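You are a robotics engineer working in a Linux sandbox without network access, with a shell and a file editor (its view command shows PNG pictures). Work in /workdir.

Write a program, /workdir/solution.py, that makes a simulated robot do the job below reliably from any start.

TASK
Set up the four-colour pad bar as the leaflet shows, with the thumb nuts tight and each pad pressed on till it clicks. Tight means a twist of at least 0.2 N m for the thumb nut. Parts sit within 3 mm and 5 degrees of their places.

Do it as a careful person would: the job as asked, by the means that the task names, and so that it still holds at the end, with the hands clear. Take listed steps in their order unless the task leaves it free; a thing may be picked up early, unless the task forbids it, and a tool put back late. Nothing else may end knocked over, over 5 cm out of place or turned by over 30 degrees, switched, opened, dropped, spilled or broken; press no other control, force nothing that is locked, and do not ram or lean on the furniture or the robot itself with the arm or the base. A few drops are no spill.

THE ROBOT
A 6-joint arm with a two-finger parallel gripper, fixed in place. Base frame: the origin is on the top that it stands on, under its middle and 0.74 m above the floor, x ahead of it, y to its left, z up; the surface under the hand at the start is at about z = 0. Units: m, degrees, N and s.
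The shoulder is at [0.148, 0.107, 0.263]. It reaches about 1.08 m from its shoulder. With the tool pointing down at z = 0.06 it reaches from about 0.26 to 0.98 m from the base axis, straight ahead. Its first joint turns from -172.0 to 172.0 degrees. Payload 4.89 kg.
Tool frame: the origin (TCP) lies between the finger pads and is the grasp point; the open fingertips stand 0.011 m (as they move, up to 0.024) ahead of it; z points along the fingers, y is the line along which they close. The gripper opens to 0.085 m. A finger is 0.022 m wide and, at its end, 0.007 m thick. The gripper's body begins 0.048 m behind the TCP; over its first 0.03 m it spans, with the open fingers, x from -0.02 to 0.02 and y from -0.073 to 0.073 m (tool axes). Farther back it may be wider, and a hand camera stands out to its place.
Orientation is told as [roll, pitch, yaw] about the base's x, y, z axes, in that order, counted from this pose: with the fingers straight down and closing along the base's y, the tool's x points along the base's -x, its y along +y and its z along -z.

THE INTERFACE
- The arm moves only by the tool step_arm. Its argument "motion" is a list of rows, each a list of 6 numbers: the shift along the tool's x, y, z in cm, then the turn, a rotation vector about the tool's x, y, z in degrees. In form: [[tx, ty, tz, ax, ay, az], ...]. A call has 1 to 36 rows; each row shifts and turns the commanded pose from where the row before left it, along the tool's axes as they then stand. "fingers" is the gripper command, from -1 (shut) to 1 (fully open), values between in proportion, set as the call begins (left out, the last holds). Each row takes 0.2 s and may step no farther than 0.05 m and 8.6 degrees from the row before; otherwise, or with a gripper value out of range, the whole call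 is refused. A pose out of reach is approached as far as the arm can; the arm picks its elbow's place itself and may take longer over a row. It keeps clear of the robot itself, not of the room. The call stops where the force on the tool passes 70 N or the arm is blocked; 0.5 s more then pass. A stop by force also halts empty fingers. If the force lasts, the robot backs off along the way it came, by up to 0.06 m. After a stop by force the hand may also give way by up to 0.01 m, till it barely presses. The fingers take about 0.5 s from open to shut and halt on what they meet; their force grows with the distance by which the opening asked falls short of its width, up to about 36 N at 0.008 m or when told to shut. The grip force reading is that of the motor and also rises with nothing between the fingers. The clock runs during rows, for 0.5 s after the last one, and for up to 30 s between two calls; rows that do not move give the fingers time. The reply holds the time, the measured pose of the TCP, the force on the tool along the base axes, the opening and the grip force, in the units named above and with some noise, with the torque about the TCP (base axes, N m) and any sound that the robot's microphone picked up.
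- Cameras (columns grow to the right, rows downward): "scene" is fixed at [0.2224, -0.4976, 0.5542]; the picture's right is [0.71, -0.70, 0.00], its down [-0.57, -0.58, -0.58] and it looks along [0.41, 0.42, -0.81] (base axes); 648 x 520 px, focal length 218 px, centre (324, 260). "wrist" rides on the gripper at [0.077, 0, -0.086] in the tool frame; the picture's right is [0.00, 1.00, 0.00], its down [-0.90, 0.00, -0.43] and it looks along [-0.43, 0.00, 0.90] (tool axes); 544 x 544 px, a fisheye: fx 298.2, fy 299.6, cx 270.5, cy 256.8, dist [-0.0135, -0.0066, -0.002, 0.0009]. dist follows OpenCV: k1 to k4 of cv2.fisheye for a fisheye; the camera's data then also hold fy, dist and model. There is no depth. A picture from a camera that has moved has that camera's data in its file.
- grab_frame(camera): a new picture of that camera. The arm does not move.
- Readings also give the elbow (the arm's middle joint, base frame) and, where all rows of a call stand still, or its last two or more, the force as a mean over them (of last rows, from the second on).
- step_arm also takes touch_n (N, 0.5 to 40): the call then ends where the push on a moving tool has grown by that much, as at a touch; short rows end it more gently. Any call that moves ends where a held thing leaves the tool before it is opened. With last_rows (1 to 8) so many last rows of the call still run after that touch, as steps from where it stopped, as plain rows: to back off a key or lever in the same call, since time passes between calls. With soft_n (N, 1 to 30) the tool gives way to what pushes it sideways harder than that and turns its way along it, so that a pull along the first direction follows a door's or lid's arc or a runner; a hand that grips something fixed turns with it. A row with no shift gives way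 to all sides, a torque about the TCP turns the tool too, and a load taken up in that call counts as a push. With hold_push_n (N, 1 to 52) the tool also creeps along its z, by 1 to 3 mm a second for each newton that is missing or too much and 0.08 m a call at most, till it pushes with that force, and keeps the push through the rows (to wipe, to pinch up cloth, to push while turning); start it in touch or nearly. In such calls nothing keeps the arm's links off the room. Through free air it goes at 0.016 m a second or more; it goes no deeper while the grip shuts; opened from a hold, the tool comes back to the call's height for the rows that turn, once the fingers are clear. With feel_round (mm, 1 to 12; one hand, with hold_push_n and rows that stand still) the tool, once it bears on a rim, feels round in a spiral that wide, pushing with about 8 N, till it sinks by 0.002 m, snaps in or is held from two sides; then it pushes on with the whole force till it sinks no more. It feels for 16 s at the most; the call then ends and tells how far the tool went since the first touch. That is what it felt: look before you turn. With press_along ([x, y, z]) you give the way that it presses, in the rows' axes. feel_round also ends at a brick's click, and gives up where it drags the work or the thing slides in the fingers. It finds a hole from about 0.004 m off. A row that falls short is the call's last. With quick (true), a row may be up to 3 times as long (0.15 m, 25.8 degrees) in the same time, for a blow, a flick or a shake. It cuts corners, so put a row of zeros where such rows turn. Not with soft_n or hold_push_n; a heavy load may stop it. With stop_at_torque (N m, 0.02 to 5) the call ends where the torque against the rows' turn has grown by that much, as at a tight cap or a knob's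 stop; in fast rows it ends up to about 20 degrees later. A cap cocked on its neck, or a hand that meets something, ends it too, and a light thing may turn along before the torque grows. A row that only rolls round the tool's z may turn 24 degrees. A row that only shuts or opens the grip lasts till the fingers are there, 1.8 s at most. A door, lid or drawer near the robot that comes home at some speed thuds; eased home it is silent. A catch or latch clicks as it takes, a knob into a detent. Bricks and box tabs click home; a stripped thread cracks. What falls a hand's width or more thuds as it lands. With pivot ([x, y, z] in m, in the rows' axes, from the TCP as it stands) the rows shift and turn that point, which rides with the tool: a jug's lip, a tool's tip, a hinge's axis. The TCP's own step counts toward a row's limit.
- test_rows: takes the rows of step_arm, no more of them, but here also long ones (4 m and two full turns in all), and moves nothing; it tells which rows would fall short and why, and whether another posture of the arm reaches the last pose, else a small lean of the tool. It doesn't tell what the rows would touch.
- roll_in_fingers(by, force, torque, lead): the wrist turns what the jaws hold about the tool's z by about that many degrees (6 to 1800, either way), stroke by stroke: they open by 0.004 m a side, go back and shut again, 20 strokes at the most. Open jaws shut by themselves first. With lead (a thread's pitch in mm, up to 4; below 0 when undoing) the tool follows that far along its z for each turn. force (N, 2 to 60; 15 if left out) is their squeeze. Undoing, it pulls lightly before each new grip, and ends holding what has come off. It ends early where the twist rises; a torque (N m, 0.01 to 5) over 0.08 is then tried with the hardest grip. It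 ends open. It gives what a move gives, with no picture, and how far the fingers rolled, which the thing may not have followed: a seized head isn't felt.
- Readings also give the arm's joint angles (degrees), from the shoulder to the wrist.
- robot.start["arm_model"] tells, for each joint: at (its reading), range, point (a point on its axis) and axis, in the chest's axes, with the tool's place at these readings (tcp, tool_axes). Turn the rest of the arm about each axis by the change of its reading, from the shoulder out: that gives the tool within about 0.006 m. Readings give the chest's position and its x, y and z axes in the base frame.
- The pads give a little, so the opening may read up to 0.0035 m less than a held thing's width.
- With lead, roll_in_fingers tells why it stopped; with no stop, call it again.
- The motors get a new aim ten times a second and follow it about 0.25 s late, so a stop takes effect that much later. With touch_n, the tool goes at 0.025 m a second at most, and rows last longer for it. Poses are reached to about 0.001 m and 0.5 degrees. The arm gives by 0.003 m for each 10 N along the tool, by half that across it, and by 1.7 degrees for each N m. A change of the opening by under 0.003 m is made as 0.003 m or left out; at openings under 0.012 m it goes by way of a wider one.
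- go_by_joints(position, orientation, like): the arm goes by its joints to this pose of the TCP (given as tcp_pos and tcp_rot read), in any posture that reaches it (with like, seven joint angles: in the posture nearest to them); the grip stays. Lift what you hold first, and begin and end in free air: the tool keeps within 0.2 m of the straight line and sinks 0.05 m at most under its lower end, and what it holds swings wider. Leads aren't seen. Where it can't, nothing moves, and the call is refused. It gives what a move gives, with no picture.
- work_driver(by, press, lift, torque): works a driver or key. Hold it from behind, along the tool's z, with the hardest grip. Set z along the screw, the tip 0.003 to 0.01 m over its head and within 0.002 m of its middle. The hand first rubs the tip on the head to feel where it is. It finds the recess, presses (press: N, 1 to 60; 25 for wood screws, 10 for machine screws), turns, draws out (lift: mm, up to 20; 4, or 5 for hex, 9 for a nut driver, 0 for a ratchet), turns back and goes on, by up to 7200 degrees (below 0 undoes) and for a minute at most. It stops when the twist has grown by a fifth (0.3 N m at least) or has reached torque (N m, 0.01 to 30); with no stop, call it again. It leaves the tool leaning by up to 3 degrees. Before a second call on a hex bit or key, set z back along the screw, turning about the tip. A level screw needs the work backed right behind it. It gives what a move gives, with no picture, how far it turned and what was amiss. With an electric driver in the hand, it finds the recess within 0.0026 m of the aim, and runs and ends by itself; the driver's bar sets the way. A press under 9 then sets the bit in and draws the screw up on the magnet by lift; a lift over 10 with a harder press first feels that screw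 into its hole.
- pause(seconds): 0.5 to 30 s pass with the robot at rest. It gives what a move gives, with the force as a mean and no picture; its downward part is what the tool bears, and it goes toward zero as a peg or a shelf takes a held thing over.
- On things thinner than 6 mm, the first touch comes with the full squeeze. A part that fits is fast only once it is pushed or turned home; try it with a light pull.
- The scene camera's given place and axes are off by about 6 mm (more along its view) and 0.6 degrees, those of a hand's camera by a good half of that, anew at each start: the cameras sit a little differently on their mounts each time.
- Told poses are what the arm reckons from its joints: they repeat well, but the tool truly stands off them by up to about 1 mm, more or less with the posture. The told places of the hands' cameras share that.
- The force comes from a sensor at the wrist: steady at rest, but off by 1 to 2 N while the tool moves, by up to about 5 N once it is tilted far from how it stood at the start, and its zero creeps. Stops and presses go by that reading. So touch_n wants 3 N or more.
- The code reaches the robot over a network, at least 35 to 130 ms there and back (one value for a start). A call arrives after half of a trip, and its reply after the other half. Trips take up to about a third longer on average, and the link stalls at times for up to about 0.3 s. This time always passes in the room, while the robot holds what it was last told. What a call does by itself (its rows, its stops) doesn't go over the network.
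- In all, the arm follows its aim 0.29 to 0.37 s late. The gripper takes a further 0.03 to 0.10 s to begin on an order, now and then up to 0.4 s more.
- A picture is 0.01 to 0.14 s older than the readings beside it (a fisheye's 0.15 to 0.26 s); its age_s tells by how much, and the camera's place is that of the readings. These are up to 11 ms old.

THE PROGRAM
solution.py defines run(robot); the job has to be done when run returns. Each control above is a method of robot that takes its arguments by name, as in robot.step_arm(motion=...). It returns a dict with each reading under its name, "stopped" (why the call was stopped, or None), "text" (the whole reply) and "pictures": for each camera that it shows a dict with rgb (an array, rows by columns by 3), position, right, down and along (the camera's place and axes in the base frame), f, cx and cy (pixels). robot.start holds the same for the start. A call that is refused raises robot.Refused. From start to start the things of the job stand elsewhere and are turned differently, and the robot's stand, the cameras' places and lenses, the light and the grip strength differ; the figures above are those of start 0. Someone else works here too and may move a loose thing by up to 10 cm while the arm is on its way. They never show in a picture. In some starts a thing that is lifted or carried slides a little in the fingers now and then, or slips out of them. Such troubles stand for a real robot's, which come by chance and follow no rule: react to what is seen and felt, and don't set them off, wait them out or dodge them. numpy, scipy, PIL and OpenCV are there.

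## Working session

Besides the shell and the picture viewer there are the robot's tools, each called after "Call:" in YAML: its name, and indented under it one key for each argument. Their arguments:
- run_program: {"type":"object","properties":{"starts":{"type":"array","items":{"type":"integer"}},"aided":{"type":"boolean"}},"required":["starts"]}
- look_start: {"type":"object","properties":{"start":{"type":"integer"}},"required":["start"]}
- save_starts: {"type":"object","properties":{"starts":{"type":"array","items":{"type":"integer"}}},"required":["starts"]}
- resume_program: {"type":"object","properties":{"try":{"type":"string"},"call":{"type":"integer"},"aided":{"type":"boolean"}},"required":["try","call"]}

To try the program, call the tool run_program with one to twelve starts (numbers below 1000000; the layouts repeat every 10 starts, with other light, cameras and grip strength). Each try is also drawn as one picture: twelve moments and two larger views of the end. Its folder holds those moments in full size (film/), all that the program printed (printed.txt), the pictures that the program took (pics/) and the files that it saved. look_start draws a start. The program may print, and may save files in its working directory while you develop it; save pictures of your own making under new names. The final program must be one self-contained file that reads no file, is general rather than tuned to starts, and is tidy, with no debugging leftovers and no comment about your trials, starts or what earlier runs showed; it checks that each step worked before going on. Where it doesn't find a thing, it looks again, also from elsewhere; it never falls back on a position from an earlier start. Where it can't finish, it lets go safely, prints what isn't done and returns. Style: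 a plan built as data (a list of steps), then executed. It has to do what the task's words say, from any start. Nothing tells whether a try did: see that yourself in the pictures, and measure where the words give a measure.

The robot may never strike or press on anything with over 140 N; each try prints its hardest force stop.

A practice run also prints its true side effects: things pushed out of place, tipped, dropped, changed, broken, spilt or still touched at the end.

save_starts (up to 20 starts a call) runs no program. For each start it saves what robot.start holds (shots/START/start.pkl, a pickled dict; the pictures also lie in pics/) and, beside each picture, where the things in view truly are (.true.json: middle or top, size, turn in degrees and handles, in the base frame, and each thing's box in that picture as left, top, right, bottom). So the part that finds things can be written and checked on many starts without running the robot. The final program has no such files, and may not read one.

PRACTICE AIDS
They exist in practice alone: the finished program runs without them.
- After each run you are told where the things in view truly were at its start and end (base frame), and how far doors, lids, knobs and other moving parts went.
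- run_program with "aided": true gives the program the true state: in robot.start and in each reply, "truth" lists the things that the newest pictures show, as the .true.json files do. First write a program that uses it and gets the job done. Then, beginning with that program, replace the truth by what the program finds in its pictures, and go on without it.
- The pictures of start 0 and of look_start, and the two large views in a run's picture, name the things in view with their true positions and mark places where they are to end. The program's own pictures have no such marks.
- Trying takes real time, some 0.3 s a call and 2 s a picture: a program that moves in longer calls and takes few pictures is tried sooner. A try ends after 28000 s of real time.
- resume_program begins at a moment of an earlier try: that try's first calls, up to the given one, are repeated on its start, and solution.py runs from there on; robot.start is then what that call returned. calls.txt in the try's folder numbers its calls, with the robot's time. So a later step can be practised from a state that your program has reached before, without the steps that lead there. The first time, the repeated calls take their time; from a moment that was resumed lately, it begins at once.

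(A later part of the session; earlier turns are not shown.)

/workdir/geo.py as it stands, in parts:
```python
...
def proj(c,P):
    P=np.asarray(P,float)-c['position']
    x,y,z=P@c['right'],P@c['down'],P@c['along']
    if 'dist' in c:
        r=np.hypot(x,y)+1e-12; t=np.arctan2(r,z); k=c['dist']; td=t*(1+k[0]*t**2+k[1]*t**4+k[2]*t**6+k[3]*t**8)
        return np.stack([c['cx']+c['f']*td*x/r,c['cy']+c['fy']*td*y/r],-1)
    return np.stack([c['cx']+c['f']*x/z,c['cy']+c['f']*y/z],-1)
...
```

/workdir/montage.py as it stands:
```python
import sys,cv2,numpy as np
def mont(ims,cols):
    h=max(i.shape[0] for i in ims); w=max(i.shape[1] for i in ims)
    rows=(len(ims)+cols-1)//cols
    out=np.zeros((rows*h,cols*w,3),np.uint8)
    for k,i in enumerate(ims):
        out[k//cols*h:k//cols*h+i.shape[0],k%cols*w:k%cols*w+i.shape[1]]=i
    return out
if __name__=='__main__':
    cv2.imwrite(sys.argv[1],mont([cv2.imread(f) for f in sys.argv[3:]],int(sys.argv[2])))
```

View /workdir/v/a.png

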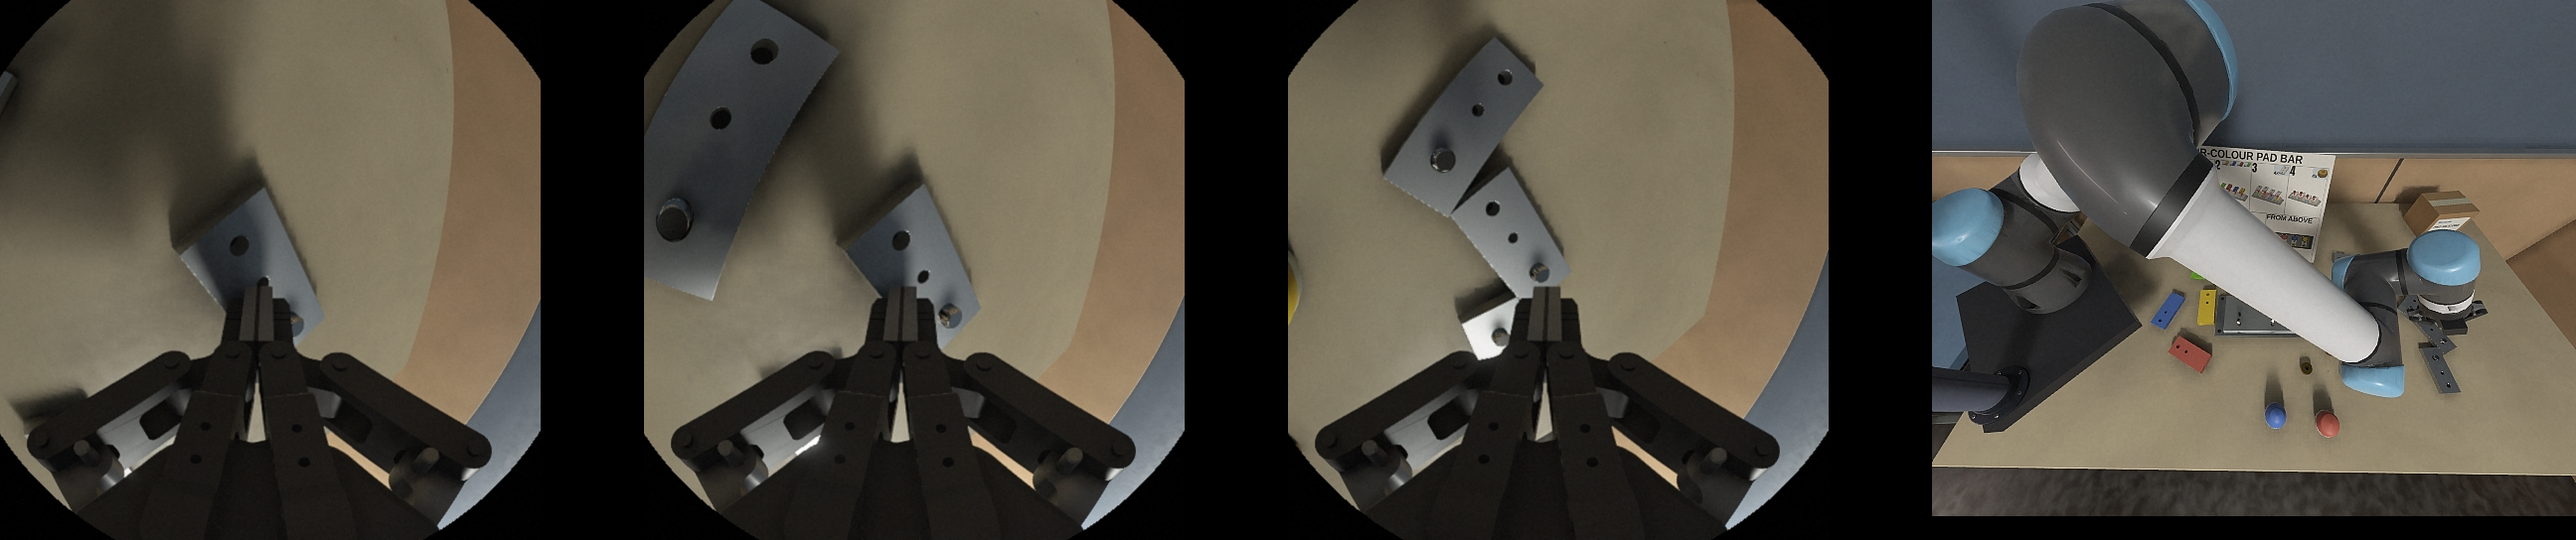

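```bash
cd /workdir; cat > data.py <<'E'
import pickle,json,glob,numpy as np
STARTS=[0,1,2,3,4,6,7,8,9,15]
def L(s,n): return pickle.load(open(f'/workdir/runs/004_start{s}/{n}.pkl','rb'))
def truth(s):
    T=json.load(open(f'/workdir/shots/{s%10}/pics/000_scene.true.json'))['things']
    out=[]
    for t in T:
        h=round(t['size'][2]*1000)
        if t['name']=='spacer block': k=('spacer',{8:'green',12:'blue',16:'yellow',20:'red'}[h])
        elif t['name']=='silicone pad': k=('pad',{56:'green',52:'blue',48:'yellow',44:'red'}[h])
        elif t['name']=='pad holder': k=('holder','steel')
        elif t['name']=='thumb nut': k=('nut','brass')
        else: continue
        out.append(dict(kind=k[0],colour=k[1],p=np.array(t['centre']),yaw=t['yaw'],tilt=t['tilt']))
    return out
E
python3 -c "
from geo import *
from data import *
import matplotlib
" 2>&1 | tail -1
cat > st.py <<'E'
from geo import *
from data import *
pts={}
def lc(rgb): 
    l=np.log(rgb.astype(np.float32)+6); return np.stack([l[...,0]-l[...,1],l[...,1]-l[...,2],l[...,1]],-1)
def ref(c):
    im=cv2.GaussianBlur(c['rgb'],(0,0),1.2)[::4,::4]; f=lc(im).reshape(-1,3)
    ok=(f[:,1]>.07)&(f[:,1]<.45)&(f[:,0]>-.08)&(f[:,0]<.2)&(f[:,2]>4.5)
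    m=np.median(f[ok],0)
    for _ in range(3): m=np.median(f[ok&(np.hypot(*(f[:,:2]-m[:2]).T)<.05)],0)
    return m
for s in STARTS:
    R=[]
    for n in [f's{i}' for i in range(6)]+[f'h{i}' for i in range(16)]:
        c=L(s,n); m=ref(c); R.append(m); F=lc(cv2.GaussianBlur(c['rgb'],(0,0),1.))
        for t in truth(s):
            a=np.radians(t['yaw']); 
            if t['kind'] in('spacer','holder'): Ps=[t['p']*[1,1,2 if t['kind']=='spacer' else .9]+[.013*np.cos(a)*k,.013*np.sin(a)*k,0] for k in(-1,1)]
            elif t['kind']=='nut': Ps=[t['p']*[1,1,1.9]+[.0085*np.cos(a)*k,.0085*np.sin(a)*k,0] for k in(-1,1)]
            else: Ps=[t['p']*[1,1,1.5]]
            for P in Ps:
                u,v=proj(c,P)
                if 40<u<500 and 40<v<280 and np.hypot(u-270,v-257)<290: pts.setdefault(t['colour']+t['kind'][0],[]).append(F[int(v+.5),int(u+.5)]-m)
        for k in range(30):
            u,v=np.random.randint(100,440),np.random.randint(60,280); pts.setdefault('any',[]).append(F[v,u]-m)
    R=np.array(R); print(s,R.mean(0).round(3),R.std(0).round(3), ref(L(s,'scene')).round(3))
im=np.full((900,900,3),255,np.uint8)
col=dict(green=(0,160,0),blue=(255,0,0),yellow=(0,200,220),red=(0,0,255),steel=(90,90,90),brass=(0,80,150),an=(200,150,255))
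for k,v in pts.items():
    v=np.array(v); print(k,len(v),np.percentile(v,[1,10,50,90,99],axis=0).T.round(2).tolist())
E
python3 st.py
```

```text
ModuleNotFoundError: No module named 'matplotlib'
0 [0.07  0.205 4.858] [0.001 0.002 0.05 ] [0.082 0.2   4.905]
1 [0.045 0.18  5.102] [0.001 0.003 0.082] [0.044 0.185 5.03 ]
2 [0.072 0.19  5.109] [0.001 0.003 0.092] [0.07  0.188 5.176]
3 [0.083 0.224 4.968] [0.001 0.002 0.042] [0.057 0.21  4.927]
4 [0.08  0.199 5.043] [0.001 0.004 0.082] [0.088 0.218 5.106]
6 [0.099 0.187 5.232] [0.002 0.003 0.048] [0.045 0.174 5.17 ]
7 [0.107 0.214 5.203] [0.003 0.005 0.067] [0.098 0.221 5.193]
8 [0.074 0.184 4.991] [0.002 0.003 0.04 ] [0.057 0.168 5.03 ]
9 [0.05  0.184 4.885] [0.001 0.002 0.046] [0.048 0.177 4.745]
15 [0.073 0.204 4.883] [0.008 0.039 0.088] [0.067 0.218 4.682]
greens 137 [[-0.5, -0.49, -0.46, -0.3, -0.24], [0.28, 0.44, 0.9, 1.02, 1.07], [-0.11, 0.03, 0.14, 0.28, 0.38]]
reds 144 [[0.21, 0.27, 0.41, 0.52, 0.55], [-0.13, -0.1, -0.07, -0.05, -0.04], [-0.57, -0.47, -0.33, -0.12, -0.06]]
blues 156 [[-0.39, -0.38, -0.32, -0.23, -0.18], [-0.65, -0.64, -0.59, -0.49, -0.41], [-0.58, -0.46, -0.32, -0.09, 0.04]]
yellows 141 [[-0.08, -0.0, 0.05, 0.07, 0.08], [0.16, 0.34, 0.66, 0.9, 0.94], [0.03, 0.12, 0.2, 0.29, 0.34]]
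brassn 720 [[-0.1, -0.04, 0.12, 0.16, 0.2], [-0.14, 0.02, 0.53, 0.71, 0.8], [-1.28, -0.95, -0.43, 0.29, 0.51]]
greenp 85 [[-0.49, -0.48, -0.44, -0.39, -0.33], [0.52, 0.62, 0.86, 1.0, 1.03], [-0.24, -0.05, 0.18, 0.28, 0.33]]
redp 72 [[0.3, 0.34, 0.47, 0.54, 0.56], [-0.09, -0.08, -0.06, -0.04, -0.02], [-0.69, -0.56, -0.39, -0.18, -0.11]]
bluep 90 [[-0.38, -0.37, -0.32, -0.27, -0.23], [-0.65, -0.64, -0.58, -0.49, -0.44], [-0.83, -0.52, -0.28, -0.09, 0.01]]
yellowp 76 [[-0.02, 0.02, 0.06, 0.07, 0.09], [0.4, 0.52, 0.77, 0.86, 0.89], [-0.23, -0.04, 0.16, 0.27, 0.32]]
any 6600 [[-0.39, -0.09, -0.0, 0.01, 0.38], [-0.53, -0.17, -0.01, 0.02, 0.86], [-1.22, -0.72, -0.05, 0.15, 0.37]]
steelh 511 [[-0.12, -0.11, -0.08, -0.07, -0.04], [-0.24, -0.22, -0.19, -0.17, -0.12], [-0.55, -0.45, -0.13, 0.38, 0.55]]
```

```bash
cd /workdir; mkdir -p src; cat > src/a_geometry.py <<'E'
"""Sets up the four-colour pad bar: spacers, holders, thumb nuts and pads, in the leaflet's order.

Units are metres, degrees and newtons. Poses are 4 x 4 matrices in the base frame.
"""
from collections import namedtuple

import cv2
import numpy as np
from scipy.optimize import least_squares
from scipy.spatial import ConvexHull
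from scipy.spatial.transform import Rotation

# ---------------------------------------------------------------- poses

UP = np.array([0.0, 0.0, 1.0])
inv = np.linalg.inv
norm = np.linalg.norm


def shift(x=0.0, y=0.0, z=0.0):
    pose = np.eye(4)
    pose[:3, 3] = x, y, z
    return pose


def turn(x=0.0, y=0.0, z=0.0):
    """The turn by a rotation vector."""
    pose = np.eye(4)
    pose[:3, :3] = Rotation.from_rotvec([x, y, z], degrees=True).as_matrix()
    return pose


def apply(pose, points):
    return np.asarray(points, float) @ pose[:3, :3].T + pose[:3, 3]


def placed(pose, position):
    """The same orientation at another position."""
    pose = pose.copy()
    pose[:3, 3] = position
    return pose


def turn_between(a, b):
    """The rotation vector from a to b, in a's axes."""
    return Rotation.from_matrix(a[:3, :3].T @ b[:3, :3]).as_rotvec(degrees=True)


def heading(vector):
    return np.degrees(np.arctan2(vector[1], vector[0]))


def toward(angle):
    return np.array([np.cos(np.radians(angle)), np.sin(np.radians(angle)), 0.0])


def wrap(angle):
    return (angle + 180) % 360 - 180


def apart(a, b):
    """The level distance between two points."""
    return norm(np.asarray(a)[:2] - np.asarray(b)[:2])


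def lean(pose):
    """The angle between a part's own z and the vertical."""
    return np.degrees(np.arccos(np.clip(pose[2, 2], -1, 1)))

E
cat > src/b_shapes.py <<'E'

# ---------------------------------------------------------------- the things of the job

COLOURS = ("green", "red", "blue", "yellow")  # the leaflet's order, from the left with the studs in front
SPACER_HEIGHT = {"green": 0.008, "red": 0.020, "blue": 0.012, "yellow": 0.016}
PLATE_LENGTH, PLATE_WIDTH, HOLDER_HEIGHT = 0.093, 0.042, 0.008
STUD_X, PIN_X, PEG_X = 0.0325, 0.0085, -0.0245  # along a plate, from its middle
PEG_HEIGHT, NUT_HEIGHT, NUT_RADIUS = 0.010, 0.013, 0.013
PAD_RADIUS, PAD_FOOT = 0.022, 0.012
BAR_TOP, BAR_FLANGE, STATION_PITCH = 0.025, 0.006, 0.082
STUD_OVER_HOLDER, PIN_OVER_SPACER = 0.017, 0.006
THREAD_MM = 1.25
PAD_PROFILE = {  # (radius, height) of the silicone
    "green": ((0.0205, 0.012), (0.0195, 0.032), (0.010, 0.051), (0.003, 0.056)),
    "red": ((0.0205, 0.012), (0.0195, 0.027), (0.014, 0.040), (0.004, 0.044)),
    "blue": ((0.0205, 0.012), (0.0195, 0.030), (0.012, 0.047), (0.004, 0.052)),
    "yellow": ((0.0205, 0.012), (0.0195, 0.028), (0.013, 0.044), (0.004, 0.048)),
}


def box(length, width, low, high, x=0.0, y=0.0):
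    return np.array([[x + i * length / 2, y + j * width / 2, z]
                     for z in (low, high) for i, j in ((1, 1), (-1, 1), (-1, -1), (1, -1))])


def ring(radius, z, x=0.0, y=0.0, n=32):
    angles = np.arange(n) * 2 * np.pi / n
    return np.stack([x + radius * np.cos(angles), y + radius * np.sin(angles), np.full(n, z)], 1)


def lathe(profile, x=0.0, y=0.0, n=32):
    return np.vstack([ring(radius, z, x, y, n) for radius, z in profile])


def rod(radius, low, high, x=0.0, y=0.0, n=32):
    return lathe(((radius, low), (radius, high)), x, y, n)


class Shape:
    """A thing in its own frame, whose origin lies under its middle.

    body is the convex solid that has the thing's colour, extras are further convex solids, rims are the
    edges of upward faces and holes the rims of holes, both anticlockwise.
    """

    def __init__(self, kind, colour, body, extras=(), rims=(), holes=()):
        self.kind, self.colour, self.body, self.rims, self.holes = kind, colour, body, rims, holes
        self.solids = [body, *extras]
        self.planes = [np.unique(ConvexHull(solid).equations.round(9), axis=0) for solid in self.solids]
        self.corners = np.vstack(self.solids)
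        self.height = body[:, 2].max()
        self.width = np.ptp(self.corners[:, 1])
        self.middle = np.array([0, 0, self.height / 2])
        self.is_plate = kind in ("spacer", "holder")
        self.name = f"{colour} {kind}" if kind in ("spacer", "pad") else kind


def plate(kind, colour, height, extras=()):
    body = box(PLATE_LENGTH, PLATE_WIDTH, 0, height)
    return Shape(kind, colour, body, extras, [body[4:]], [ring(0.0043, height, STUD_X), ring(0.0033, height, PIN_X)])


def station_frame(colour):
    """Where a station's spacer lies, in the bar's frame (x to the right, y to the back)."""
    return shift((COLOURS.index(colour) - 1.5) * STATION_PITCH, 0, BAR_TOP) @ turn(z=-90)


def bar_shape():
    flange, block = box(0.370, 0.109, 0, BAR_FLANGE), box(0.322, 0.093, BAR_FLANGE, BAR_TOP)
    extras = [block]
    for colour, height in SPACER_HEIGHT.items():
        extras.append(apply(station_frame(colour), rod(0.004, 0, height + HOLDER_HEIGHT + STUD_OVER_HOLDER, STUD_X, n=12)))
        extras.append(apply(station_frame(colour), rod(0.003, 0, height + PIN_OVER_SPACER, PIN_X, n=12)))
    return Shape("bar", "steel", flange, extras, [flange[4:], block[4:]])


SPACERS = {colour: plate("spacer", colour, height) for colour, height in SPACER_HEIGHT.items()}
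HOLDER = plate("holder", "steel", HOLDER_HEIGHT, [rod(0.006, HOLDER_HEIGHT, HOLDER_HEIGHT + PEG_HEIGHT, PEG_X, n=12)])
NUT = Shape("nut", "yellow", rod(NUT_RADIUS, 0, NUT_HEIGHT), (), [ring(NUT_RADIUS, NUT_HEIGHT)], [ring(0.0042, NUT_HEIGHT)])
PADS = {colour: Shape("pad", colour, lathe(profile), [rod(PAD_RADIUS, 0, PAD_FOOT)]) for colour, profile in PAD_PROFILE.items()}
BAR = bar_shape()


class Thing:
    """A shape at a pose."""

    def __init__(self, shape, pose, doubt=0.0):
        self.shape, self.pose, self.doubt = shape, pose, doubt

    @property
    def middle(self):
        return apply(self.pose, self.shape.middle)

    def distance(self, points):
        """A lower bound of each point's distance from the thing, below zero inside it."""
        local = apply(inv(self.pose), points)
        return np.min([(local @ p[:, :3].T + p[:, 3]).max(-1) for p in self.shape.planes], 0)

E
cat > src/c_view.py <<'E'

# ---------------------------------------------------------------- pictures

CAMERA_MOUNT = shift(0.077, 0, -0.086) @ turn(y=-25.52) @ turn(z=90)  # as told, in the tool frame
LENS_RADIUS = 315  # pixels; the fisheye is dark farther out


def tip_reach(gap):
    """How far the fingertips stand ahead of the TCP."""
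    return np.interp(gap, (0, 0.026, 0.042, 0.05, 0.06, 0.085), (0.0242, 0.024, 0.0225, 0.0213, 0.019, 0.0112))


def hand_solids(gap):
    """The fingers, their links and the palm as convex solids in the tool frame."""
    tip, inner = tip_reach(gap), gap / 2

    def section(half, near, far, z):
        return [[x, y, z] for x in (-half, half) for y in (near, far)]

    finger = section(0.011, inner, inner + 0.007, tip) + section(0.011, inner, inner + 0.008, tip - 0.02)
    root = finger[4:] + section(0.014, inner, inner + 0.016, tip - 0.038)
    link = (root[4:] + section(0.014, inner, inner + 0.032, tip - 0.048)
            + section(0.02, 0.01, 0.069, -0.075))
    solids = [np.array(solid) * [1, side, 1] for solid in (finger, root, link) for side in (-1, 1)]
    return solids + [box(0.075, 0.085, -0.085, -0.064)]


def tint(rgb):
    """Red against green and green against blue, which shade leaves alone, and the brightness."""
    logs = np.log(rgb + 6.0)
    return np.stack([logs[..., 0] - logs[..., 1], logs[..., 1] - logs[..., 2], logs[..., 1]], -1)


def sample(image, pixels):
    pixels = pixels.astype(np.float32)
    flat = pixels.reshape(len(pixels), -1, 2)
    values = cv2.remap(image, flat[..., 0], flat[..., 1], cv2.INTER_LINEAR)
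    return values.reshape(pixels.shape[:-1] + image.shape[2:])


class View:
    """A picture, sorted into colours, with the camera that took it."""

    def __init__(self, picture, mount=None, gap=0.085):
        self.rgb = picture["rgb"].astype(np.float32)
        self.focal = np.array([picture["f"], picture.get("fy", picture["f"])])
        self.centre = np.array([picture["cx"], picture["cy"]])
        self.dist = picture.get("dist")
        axes = np.array([picture["right"], picture["down"], picture["along"]]).T
        self.pose = shift(*picture["position"])
        self.pose[:3, :3] = Rotation.from_matrix(axes).as_matrix()
        self.open = np.full(self.rgb.shape[:2], mount is None, np.uint8)
        if mount is not None:
            self.tool = self.pose @ inv(CAMERA_MOUNT)
            self.pose = self.tool @ mount
            cv2.circle(self.open, tuple(int(c) for c in self.centre), LENS_RADIUS, 1, -1)
            for solid in hand_solids(gap):
                self.open &= 1 - self.mask(apply(self.tool, solid), 3)
        self.sort_colours()

    def sort_colours(self):
        tints = tint(cv2.GaussianBlur(self.rgb, (0, 0), 0.9))
        some = tints[::3, ::3][self.open[::3, ::3] > 0]
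        beige = some[(some[:, 1] > 0.1) & (some[:, 1] < 0.35) & (some[:, 0] > -0.02) & (some[:, 0] < 0.16) & (some[:, 2] > 4.2)]
        table = np.median(beige, 0) if len(beige) > 100 else np.array([0.07, 0.2, 5.0])
        red, warm, light = np.moveaxis(tints - table, -1, 0)
        self.light = light.astype(np.float32)
        self.colours = {name: mask.astype(np.float32) for name, mask in {
            "table": (abs(red) < 0.06) & (warm > -0.09) & (warm < 0.12) & (light > -1.3),
            "steel": (red > -0.2) & (red < 0.03) & (warm > -0.38) & (warm < -0.09) & (light > -1.2),
            "green": (red < -0.16) & (warm > 0.08),
            "red": (red > 0.17) & (warm < 0.15),
            "blue": (red < -0.14) & (warm < -0.34),
            "yellow": (red > -0.16) & (red < 0.3) & (warm > 0.14),
        }.items()}

    @property
    def eye(self):
        return self.pose[:3, 3]

    def project(self, points, pose=None):
        pose = self.pose if pose is None else pose
        local = (np.asarray(points) - pose[:3, 3]) @ pose[:3, :3]
        if self.dist is None:
            return self.centre + self.focal * local[..., :2] / np.maximum(local[..., 2:], 1e-3)
        off_axis = norm(local[..., :2], axis=-1, keepdims=True) + 1e-12
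        angle = np.minimum(np.arctan2(off_axis, local[..., 2:]), 1.5)
        bent = angle * np.polyval([*self.dist[::-1], 1], angle ** 2)
        return self.centre + self.focal * local[..., :2] * bent / off_axis

    def silhouette(self, solid):
        """The corners of a convex solid's outline, anticlockwise as seen."""
        rays = solid - self.eye
        along = rays.mean(0)
        across = np.cross(along, [0.31, 0.95, 0.02])
        flat = rays @ np.array([across, np.cross(across, along) / norm(along)]).T / np.maximum(rays @ along, 1e-6)[:, None]
        return solid[cv2.convexHull((1000 * flat).astype(np.float32), returnPoints=False)[:, 0]]

    def mask(self, solid, grow=0):
        """The pixels that a convex solid covers."""
        outline = np.round(8 * self.project(along_loop(self.silhouette(solid), 0.008)[0])).astype(np.int32)
        mask = cv2.fillPoly(np.zeros(self.rgb.shape[:2], np.uint8), [outline], 1, shift=3)
        if grow:
            cv2.polylines(mask, [outline], True, int(grow > 0), 2 * abs(grow), shift=3)
        return mask

    def without(self, things):
        """The pixels that neither the hand nor these things cover."""
        free = self.open.copy()
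        for thing in things:
            for solid in thing.shape.solids:
                free &= 1 - self.mask(apply(thing.pose, solid), 1)
        return free


def along_loop(corners, spacing):
    """Points along a closed polygon and its direction at each."""
    sides = np.roll(corners, -1, 0) - corners
    lengths = norm(sides, axis=1) + 1e-12
    ends = np.cumsum(lengths)
    count = int(np.clip(ends[-1] / spacing, 16, 240))
    at = (np.arange(count) + 0.5) * ends[-1] / count
    side = np.searchsorted(ends, at)
    ways = sides[side] / lengths[side, None]
    return corners[side] + ways * (at - ends[side] + lengths[side])[:, None], ways

E
cat > src/d_fit.py <<'E'

# ---------------------------------------------------------------- fitting a shape to pictures

ON_TABLE = (0.01, 0.01, 0, 0, 0, 10)  # how free a pose is along and about x, y and z
Edges = namedtuple("Edges", "points normals pixels weights")


def model_edges(view, thing):
    """Points on the edges that a camera sees of a thing, in its frame: (points, directions, is outline, weight)."""
    shape, to_own = thing.shape, inv(thing.pose)
    eye = apply(to_own, view.eye)
    spacing = max(3 * norm(eye) / view.focal[0], 0.0008)
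    groups = []
    if shape.kind != "bar":
        points, ways = along_loop(apply(to_own, view.silhouette(apply(thing.pose, shape.body))), spacing)
        mirrors = shape.kind == "holder"
        keep = points[:, 2] > shape.height - 1e-5 if mirrors else np.ones(len(points), bool)
        groups.append((points[keep], ways[keep], True, 1.0))
    for rim in shape.rims:
        points, ways = along_loop(rim, spacing)
        side_shows = np.sum(np.cross(ways, UP) * (eye - points), 1) > 0
        if eye[2] > rim[0, 2]:
            groups.append((points[side_shows], ways[side_shows], False, 0.5))
            if shape.kind == "bar":
                groups.append((points[~side_shows], ways[~side_shows], False, 1.0))
    groups += [(*along_loop(hole, spacing / 2), False, 1.0) for hole in shape.holes if eye[2] > hole[0, 2]]
    return [group for group in groups if len(group[0])]


def hidden(eye, points, shape):
    """Which points a shape's further solids hide from the eye, all in the shape's frame."""
    result = np.zeros(len(points), bool)
    for planes in shape.planes[1:]:
        start = points @ planes[:, :3].T + planes[:, 3] + 0.0002
        rate = (eye - points) @ planes[:, :3].T + 1e-12
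        crossing = -start / rate
        enters = np.where(rate < 0, crossing, 0).max(1)
        result |= np.maximum(enters, 0) < np.where(rate > 0, crossing, 1).min(1)
    return result


def match_edges(view, thing, reach, free):
    """Looks across each model edge, up to reach pixels either way, for the edge in the picture."""
    found = []
    offsets = np.arange(-2 * reach - 4, 2 * reach + 5) / 2
    for points, ways, is_outline, weight in model_edges(view, thing):
        pixels = view.project(apply(thing.pose, points))
        tangents = view.project(apply(thing.pose, points + 1e-4 * ways)) - pixels
        tangents /= norm(tangents, axis=1, keepdims=True) + 1e-12
        normals = tangents[:, ::-1] * [-1, 1]
        lines = pixels[:, None] + normals[:, None] * offsets[:, None]
        profile = sum(sample(view.rgb, lines + tangents[:, None] * step) for step in (-1, 0, 1)) / 3
        slope = norm(profile[:, 6:-2] - profile[:, 2:-6], axis=2) / 2
        score = slope * np.exp(-0.5 * (offsets[4:-4] / reach) ** 2)
        if is_outline:
            colour = sample(view.colours[thing.shape.colour], lines)
            score *= 0.1 + np.clip(colour[:, :-8] - colour[:, 8:], 0, 1)
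        peaks = np.pad((slope[:, 1:-1] >= slope[:, :-2]) & (slope[:, 1:-1] > slope[:, 2:]), ((0, 0), (1, 1)))
        best = np.clip(np.argmax(score * peaks, 1), 1, slope.shape[1] - 2)
        rows = np.arange(len(points))
        before, at, after = (slope[rows, best + k] for k in (-1, 0, 1))
        offset = offsets[4 + best] + 0.25 * (before - after) / np.minimum(before - 2 * at + after, -1e-6)
        strength = weight * np.clip((score * peaks)[rows, best] / 12, 0, 1)
        keep = (strength > 0.15 * weight) & (sample(free, lines).min(1) > 0)
        keep &= ~hidden(apply(inv(thing.pose), view.eye), points, thing.shape)
        found.append([x[keep] for x in (points, normals, pixels + normals * offset[:, None], strength)])
    return Edges(*(np.concatenate(column) for column in zip(*found)))


def nudge(pose, change, axes=np.eye(4)):
    """A pose shifted and turned about its own origin, along and about the given axes."""
    frame = placed(axes, pose[:3, 3])
    return frame @ shift(*change[:3]) @ turn(*change[3:]) @ inv(frame) @ pose


def fit(views, thing, freedom=ON_TABLE, reaches=(6, 3, 2), axes=np.eye(4), others=(), mount_freedom=(0,) * 6):
    """Moves a thing, and if allowed the camera on its mount, till the model's edges lie on those seen.

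    Returns the moved thing and the share of its edge points that found their edge.
    """
    scale = np.array([*freedom, *mount_freedom], float)
    loose = scale > 0
    cameras = [view.pose for view in views]
    frees = [view.without(others) for view in views]

    def poses(x):
        change = np.zeros(12)
        change[loose] = x * scale[loose]
        return nudge(thing.pose, change[:6], axes), shift(*change[6:9]) @ turn(*change[9:])

    def misses(x, matches):
        pose, correction = poses(x)
        return np.concatenate([np.sum(m.normals * (view.project(apply(pose, m.points), camera @ correction) - m.pixels), 1)
                               for view, camera, m in zip(views, cameras, matches)])

    x = np.zeros(loose.sum())
    moved, support = thing, 0.0
    for reach in reaches:
        matches = [match_edges(view, moved, reach, free) for view, free in zip(views, frees)]
        weights = np.concatenate([m.weights for m in matches])
        if len(weights) < 12:
            return moved, 0.0
        for _ in range(3):
            robust = np.sqrt(weights / (1 + (misses(x, matches) / (reach / 4)) ** 2))
            x = least_squares(lambda y: np.concatenate([robust * misses(y, matches), y]), x, method="lm", max_nfev=40).x
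        pose, correction = poses(x)
        moved = Thing(thing.shape, pose, thing.doubt)
        for view, camera in zip(views, cameras):
            view.pose = camera @ correction
        support = np.mean(abs(misses(x, matches)) < 1)
    return moved, support

E
cat > src/e_find.py <<'E'

# ---------------------------------------------------------------- finding things in a picture

def top_down(view, image, middle, half, cell, z):
    """An image laid onto the level plane at height z, and the places of its cells."""
    steps = np.arange(-half, half, cell)
    places = np.stack([*np.meshgrid(middle[0] + steps, middle[1] + steps), np.full((len(steps),) * 2, z)], -1)
    return sample(image, view.project(places)), places


def stencil(length, width, angle, cell, border):
    """Weights that reward a filled rectangle (a disc, if there is no length) in empty surroundings."""
    half = int((np.hypot(length, width) / 2 + border) / cell) + 2
    x, y = np.meshgrid(*[np.arange(-half, half + 1) * cell] * 2)
    c, s, _ = toward(angle)
    outside = np.maximum(abs(c * x + s * y) - length / 2, abs(c * y - s * x) - width / 2) if length else np.hypot(x, y) - width / 2
    inner, outer = outside < 0, (outside > border / 3) & (outside < border)
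    return (inner / inner.sum() - outer / outer.sum()).astype(np.float32)


def best_places(evidence, places, length, width, cell, border, least, most):
    """The poses at which a stencil fits the evidence best."""
    if evidence.clip(0).sum() * cell ** 2 < 0.3 * width * max(length, width):
        return []
    angles = np.arange(0, 180, min(10, 1.5 / length)) if length else [0]
    scores = np.array([cv2.filter2D(evidence, -1, stencil(length, width, a, cell, border)) for a in angles])
    best, poses = scores.max(0), []
    while len(poses) < most and best.max() > least:
        row, column = np.unravel_index(best.argmax(), best.shape)
        poses.append(shift(*places[row, column, :2]) @ turn(z=angles[scores[:, row, column].argmax()]))
        cv2.circle(best, (int(column), int(row)), int(0.8 * width / cell), 0, -1)
    return poses


def darkness(view, points, around):
    """How much darker the picture is at some points than at others."""
    spots, ground = (sample(view.light, view.project(p)) for p in (points, around))
    return np.median(ground) - spots.mean()


def hole_contrast(view, thing):
    """How dark a thing's holes are against the face around them."""
    values = []
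    for hole in thing.shape.holes:
        middle = hole.mean(0)
        inside, around = (apply(thing.pose, middle + k * (hole - middle)) for k in (0.5, 1.9))
        values.append(darkness(view, inside, around))
    return np.mean(values)


def likeness(view, thing, free):
    """How a thing's picture bears it out: the share of it in sight, of its own colour, and of table around it."""
    shape = thing.shape
    face = shape.body[4:] if shape.kind == "holder" else shape.body
    inside = view.mask(apply(thing.pose, face), -1) > 0
    whole = apply(thing.pose, shape.corners)
    around = (view.mask(whole, 5) > view.mask(whole, 2)) & (free > 0)
    seen = inside & (free > 0)
    if seen.sum() < 20 or around.sum() < 20:
        return 0.0, 0.0, 0.0
    in_sight = sample(free, view.project(whole)).mean()
    return in_sight, view.colours[shape.colour][seen].mean(), view.colours["table"][around].mean()


def find_bar(view):
    """The bar as a single picture shows it, or None."""
    cell = 0.004
    middle = view.eye + view.pose[:3, 2] * 0.4 * view.eye[2]
    evidence, places = top_down(view, (view.colours["steel"] + 0.5 * (1 - view.colours["table"] - view.colours["steel"])) * view.open
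                                + 0.5 * (1 - view.open), middle, 0.7, cell, 0.012)
    for pose in best_places(evidence, places, 0.37, 0.109, cell, 0.03, 0.45, 3):
        bar, _ = fit([view], Thing(BAR, pose), reaches=(8, 4, 2))
        in_sight, filled, table = likeness(view, bar, view.open)
        if in_sight > 0.6 and filled > 0.7 and table > 0.45:
            return bar
    return None

E
cat > build.sh <<'E'
#!/bin/sh
cd /workdir; cat src/[a-y]_*.py > core.py; cat core.py ${1:-src/z_run.py} > solution.py
E
chmod +x build.sh; touch src/z_run.py; ./build.sh
cat > t1.py <<'E'
from core import *
from data import *
import time
from montage import mont
def draw(v,things,scale=1):
    im=cv2.resize(v.rgb.astype(np.uint8)[:,:,::-1],None,fx=scale,fy=scale,interpolation=cv2.INTER_CUBIC)
    for t in things:
        for pts,ways,o,w in model_edges(v,t):
            for u in v.project(apply(t.pose,pts)): cv2.circle(im,tuple(np.round(((u+.5)*scale-.5)*8).astype(int).tolist()),5,(0,0,255) if o else (255,0,255),-1,shift=3)
    return im
if __name__=='__main__':
  bars={}
  for s in STARTS:
    out=[]
    for n in ('s0','s1','s2','s3','s4','s5','scene'):
        v=View(L(s,n),None if n=='scene' else CAMERA_MOUNT); t=time.time(); b=find_bar(v)
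        out.append(None if b is None else (*b.pose[:2,3].round(3).tolist(),round(heading(b.pose[:,0])%180)))
        if b is not None and n in('s1','s4'): bars[s]=b.pose
    print(s,out,round(time.time()-t,2))
  pickle.dump(bars,open('bars.pkl','wb'))
  for s in range(20):
    st=pickle.load(open(f'shots/{s}/start.pkl','rb'))['pictures']
    print(s,[None if b is None else b.pose[:2,3].round(3).tolist() for b in (find_bar(View(st['scene'])),find_bar(View(st['wrist'],CAMERA_MOUNT)))],end='; ')
E
python3 t1.py
```

```text
0 [(0.43, -0.426, 135), (0.431, -0.426, 135), (0.431, -0.427, 135), (0.426, -0.418, 135), (0.426, -0.415, 135), (0.425, -0.415, 135), (0.43, -0.407, 135)] 0.79
1 [(0.597, -0.099, 0), (0.596, -0.101, 0), (0.601, -0.102, 0), (0.609, -0.096, 0), (0.606, -0.094, 0), (0.602, -0.093, 0), (0.596, -0.104, 180)] 0.58
2 [(0.601, -0.043, 0), (0.603, -0.048, 0), (0.603, -0.049, 0), (0.6, -0.043, 0), (0.599, -0.042, 0), (0.598, -0.041, 0), (0.599, -0.064, 180)] 0.55
3 [(0.361, -0.425, 134), (0.362, -0.424, 135), (0.362, -0.422, 135), (0.36, -0.416, 135), (0.36, -0.419, 135), (0.356, -0.418, 134), (0.363, -0.423, 135)] 0.76
4 [(0.601, -0.098, 0), (0.6, -0.101, 180), (0.593, -0.098, 0), (0.591, -0.087, 179), (0.584, -0.091, 0), (0.596, -0.091, 180), (0.596, -0.1, 0)] 0.57
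6 [(0.598, -0.101, 180), (0.603, -0.1, 180), (0.602, -0.098, 180), (0.601, -0.096, 180), (0.602, -0.097, 180), (0.597, -0.098, 180), (0.591, -0.093, 0)] 0.54
7 [(0.599, -0.094, 0), (0.6, -0.096, 0), (0.601, -0.097, 0), (0.6, -0.097, 0), (0.599, -0.096, 0), (0.598, -0.094, 0), (0.6, -0.088, 180)] 0.6
8 [(0.357, -0.496, 135), (0.355, -0.497, 135), (0.353, -0.499, 135), (0.346, -0.499, 135), (0.348, -0.499, 135), (0.349, -0.498, 136), (0.343, -0.505, 135)] 0.82
9 [(0.5, -0.35, 135), (0.499, -0.349, 135), (0.502, -0.353, 135), (0.498, -0.353, 135), (0.496, -0.35, 135), (0.496, -0.351, 135), (0.513, -0.343, 135)] 0.78
15 [(0.098, 0.599, 90), (0.099, 0.6, 90), (0.1, 0.601, 90), (0.094, 0.597, 90), (0.093, 0.596, 90), (0.093, 0.59, 90), (0.098, 0.602, 90)] 0.78
0 [[0.43, -0.407], [0.427, -0.426]]; 1 [[0.596, -0.104], [0.595, -0.09]]; 2 [[0.599, -0.065], [0.596, -0.048]]; 3 [[0.363, -0.423], [0.36, -0.425]]; 4 [[0.597, -0.1], [0.545, -0.097]]; 5 [[0.11, 0.587], [0.093, 0.596]]; 6 [[0.591, -0.093], [0.08, -0.006]]; 7 [[0.6, -0.088], [0.602, -0.094]]; 8 [[0.343, -0.505], [0.357, -0.5]]; 9 [[0.513, -0.343], [0.498, -0.35]]; 10 [[0.425, -0.422], [0.43, -0.419]]; 11 [[0.605, -0.097], [0.598, -0.098]]; 12 [[0.592, -0.056], [0.598, -0.049]]; 13 [[0.349, -0.429], [0.358, -0.419]]; 14 [None, [0.591, -0.096]]; 15 [[0.098, 0.602], None]; 16 [[0.6, -0.101], [0.595, -0.094]]; 17 [[0.601, -0.088], [0.562, -0.082]]; 18 [[0.342, -0.502], [0.349, -0.497]]; 19 [[0.494, -0.352], [0.497, -0.351]]; 
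```

```bash
cd /workdir; cat > t2.py <<'E'
from t1 import *
import core
np.set_printoptions(precision=2,suppress=True,linewidth=200)
bars=pickle.load(open('bars.pkl','rb'))
def front(views,bar):
    sc=[]
    for k in (0,180):
        p=bar.pose@turn(z=k); s=0
        for v in views:
            for c in COLOURS:
                f=p@station_frame(c)
                s+=darkness(v,apply(f,ring(.002,.003,STUD_X)),apply(f,ring(.012,0,STUD_X)))+darkness(v,apply(f,ring(.0015,.003,PIN_X)),apply(f,ring(.012,0,PIN_X)))
        sc.append(s)
    return Thing(BAR,bar.pose@turn(z=180*int(np.argmax(sc)))),sc
if __name__=='__main__':
  cal={};ims=[]
  for s in STARTS:
    names=[f's{i}' for i in range(6)]+[f'h{i}' for i in range(16)]
    V=[View(L(s,n),CAMERA_MOUNT) for n in names]
    b=Thing(BAR,bars[s])
    t=time.time()
    b,sup=fit(V[:6],b,reaches=(8,5,3),mount_freedom=(.004,)*3+(.5,)*3)
    M=inv(V[0].tool)@V[0].pose
    V=[View(L(s,n),M) for n in names]; V=[v for v in V if apart(v.eye,b.middle)<.25]
    b,sc=front(V,b)
    b,sup=fit(V,b,reaches=(4,2,2),mount_freedom=(.004,)*3+(.5,)*3)
    M=inv(V[0].tool)@V[0].pose; cal[s]=(M,b.pose)
    print(s,len(V),round(sup,2),b.pose[:2,3]*1000,heading(b.pose[:,0]).round(2),(M[:3,3]-CAMERA_MOUNT[:3,3])*1000,turn_between(CAMERA_MOUNT,M),np.array(sc),round(time.time()-t,1))
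    # per-edge outward residual in mm, by edge and by viewing side
    rows={}
    for v in V:
        m=match_edges(v,b,2,v.open); P=m.points; e=apply(inv(b.pose),v.eye)
        r=-np.sum(m.normals*(v.project(apply(b.pose,P))-m.pixels),1)
        hl=np.where(P[:,2]>.02,BAR.rims[1][0,0],BAR.rims[0][0,0]); end=abs(abs(P[:,0])-hl)<1e-6
        out=np.where(end[:,None],np.sign(P)*[1,0,0],np.sign(P)*[0,1,0])
        g=np.sum(m.normals*(v.project(apply(b.pose,P+out*.001))-v.project(apply(b.pose,P))),1)
        gz=np.sum(m.normals*(v.project(apply(b.pose,P+UP*.001))-v.project(apply(b.pose,P))),1)
        near=np.sum(out*(e-P),1)>0
        for i in range(len(P)): rows.setdefault(('top' if P[i,2]>.02 else 'fl','end' if end[i] else 'long'),[]).append((g[i],gz[i],r[i],near[i],m.weights[i]))
    o=[]
    for k in sorted(rows):
        A=np.array(rows[k]); f=A[A[:,3]==0]; n=A[A[:,3]==1]
        x=least_squares(lambda x:f[:,:2]@x-f[:,2],[0,0],loss='cauchy',f_scale=.3).x
        o.append(f'{k} far {x} near {np.median(n[:,2]/n[:,0]) if len(n) else 0:.2f}')
    print('    ',*o)
    if s in (0,3,6,8): v=min(V,key=lambda v:apart(v.eye,b.middle)+v.eye[2]); ims.append(draw(v,[b],2)[:700])
  pickle.dump(cal,open('cal.pkl','wb')); cv2.imwrite('v/a.png',mont(ims,2))
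E
python3 t2.py
```

```text
0 13 0.83 [ 426.7  -419.22] -45.04 [1.86 6.52 2.  ] [-0.58 -0.39 -0.06] [ 6.85 38.98] 3.7
     ('fl', 'end') far [ 0.08 -0.24] near 0.00 ('fl', 'long') far [ 0.26 -2.04] near -0.06 ('top', 'end') far [ 0.41 -0.61] near 0.81 ('top', 'long') far [ 0.45 -0.68] near 0.33
1 12 0.8 [601.25 -97.19] 0.05 [-2.42 -2.18 -2.84] [-0.04  0.09  0.23] [41.17  0.86] 3.4
     ('fl', 'end') far [-0.28 -0.12] near 0.40 ('fl', 'long') far [0.76 1.88] near 0.15 ('top', 'end') far [ 0.71 -2.44] near 0.03 ('top', 'long') far [ 0.1  -0.05] near 0.05
2 9 0.79 [600.79 -45.44] -0.09 [-2.22 -0.1   1.72] [-0.05  0.28  0.49] [39.67  1.57] 1.3
     ('fl', 'end') far [ 0.14 -0.15] near 0.44 ('fl', 'long') far [0.94 1.96] near 0.44 ('top', 'end') far [ 0.12 -2.03] near 0.82 ('top', 'long') far [0.03 0.28] near -0.02
3 8 0.81 [ 358.21 -420.71] -44.9 [-3.03  3.48  4.92] [ 0.08  0.11 -0.4 ] [ 5.27 32.17] 1.1
     ('fl', 'end') far [-0.09 -0.02] near -0.22 ('fl', 'long') far [0.42 1.77] near -0.68 ('top', 'end') far [ 0.48 -1.29] near 0.68 ('top', 'long') far [0.08 0.13] near 0.41
4 12 0.76 [589.63 -97.32] -0.12 [-12.71   1.45  10.38] [ 1.05  0.15 -0.1 ] [-0.04 -3.29] 1.3
     ('fl', 'end') far [0.04 0.24] near -0.11 ('fl', 'long') far [0.72 0.14] near 0.10 ('top', 'end') far [ 0.3  -0.16] near -0.06 ('top', 'long') far [-0.21  0.51] near 0.24
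6 12 0.73 [599.1  -96.16] -0.06 [ 1.82  0.99 -6.75] [-0.21  0.03 -0.29] [47.6   0.94] 1.2
     ('fl', 'end') far [-0.3   0.18] near 0.88 ('fl', 'long') far [1.42 0.87] near 0.10 ('top', 'end') far [-0.59 -0.91] near 0.63 ('top', 'long') far [ 0.28 -0.12] near 0.85
7 11 0.76 [600.1  -95.44] 0.13 [ 1.24  0.56 -0.  ] [-0.11 -0.1   0.36] [48.04 -0.22] 3.4
     ('fl', 'end') far [ 0.14 -0.07] near 0.31 ('fl', 'long') far [1.48 0.9 ] near 0.47 ('top', 'end') far [ 0.16 -1.65] near 0.77 ('top', 'long') far [ 0.28 -0.31] near 0.17
8 12 0.74 [ 351.58 -497.41] 135.04 [0.22 2.41 4.13] [ 0.17 -0.07  0.28] [55.27 10.82] 3.6
     ('fl', 'end') far [0.14 0.19] near 0.85 ('fl', 'long') far [0.47 0.9 ] near 0.31 ('top', 'end') far [-0.16  0.03] near 1.16 ('top', 'long') far [ 1.34 -1.33] near 0.49
9 11 0.81 [ 498.78 -349.55] -44.86 [ 3.06  0.68 -4.82] [-0.08  0.1  -0.14] [ 7.68 47.84] 3.4
     ('fl', 'end') far [-0.    0.69] near 0.48 ('fl', 'long') far [0.25 1.4 ] near -0.73 ('top', 'end') far [ 0.55 -1.22] near 0.87 ('top', 'long') far [ 1.18 -1.47] near 0.73
15 7 0.78 [ 95.28 598.15] 89.93 [-1.29 -1.89 -1.52] [-0.19  0.5   0.17] [31.46  3.93] 3.0
     ('fl', 'end') far [-0.67  0.34] near 0.68 ('fl', 'long') far [0.32 0.3 ] near -0.39 ('top', 'end') far [-0.48  0.31] near 1.21 ('top', 'long') far [ 0.35 -0.75] near 1.17
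```

View /workdir/v/a.png

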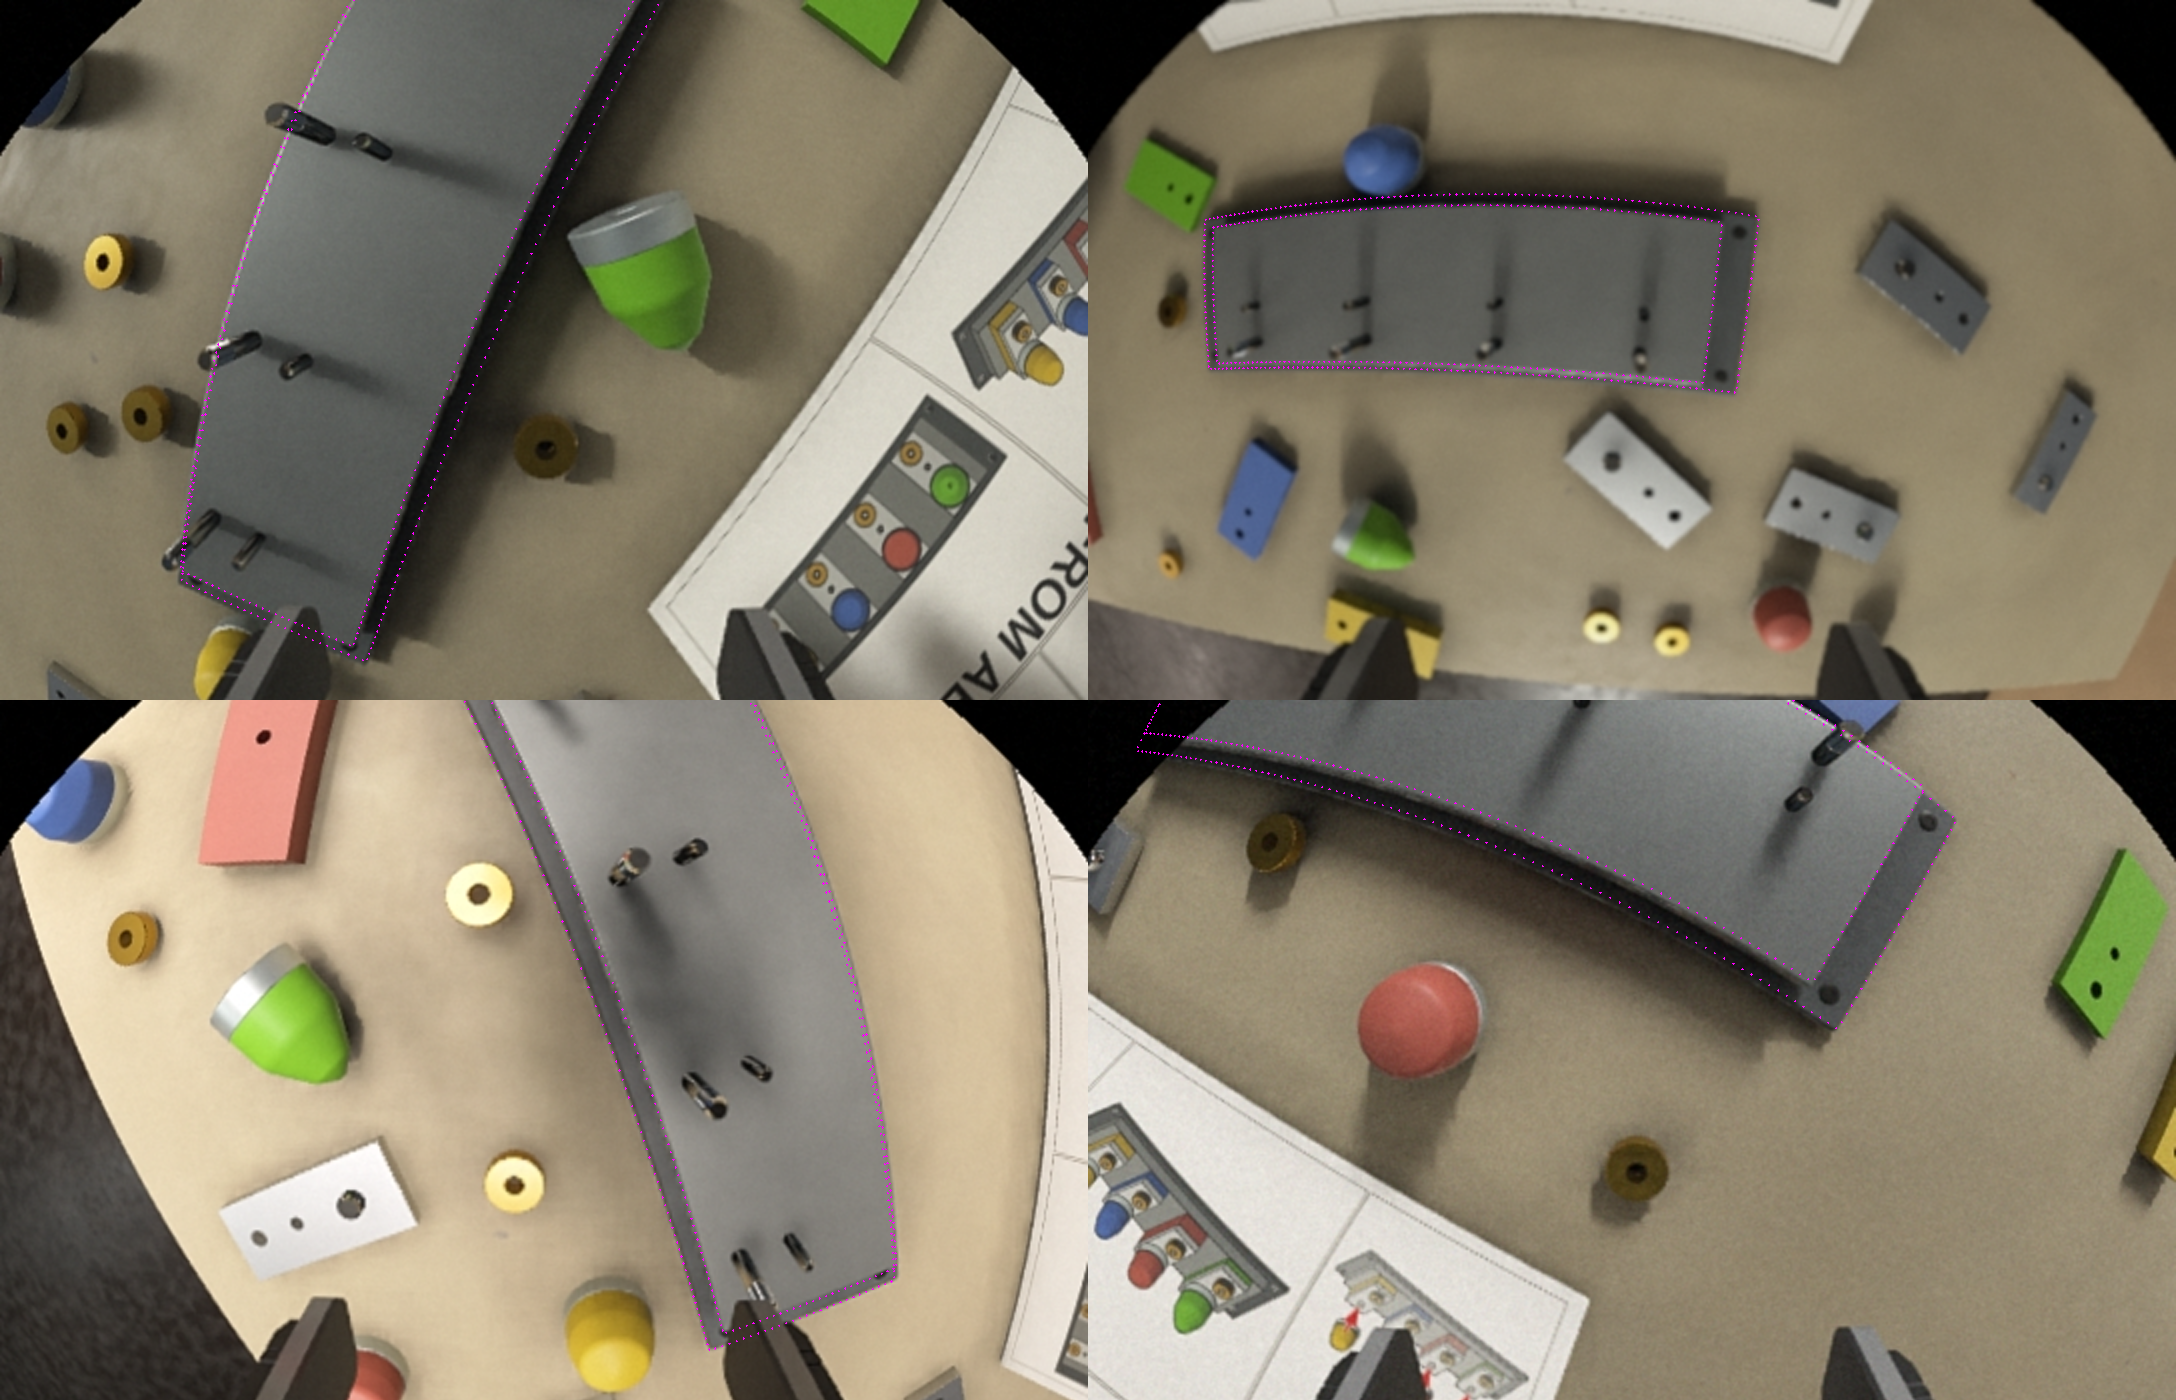

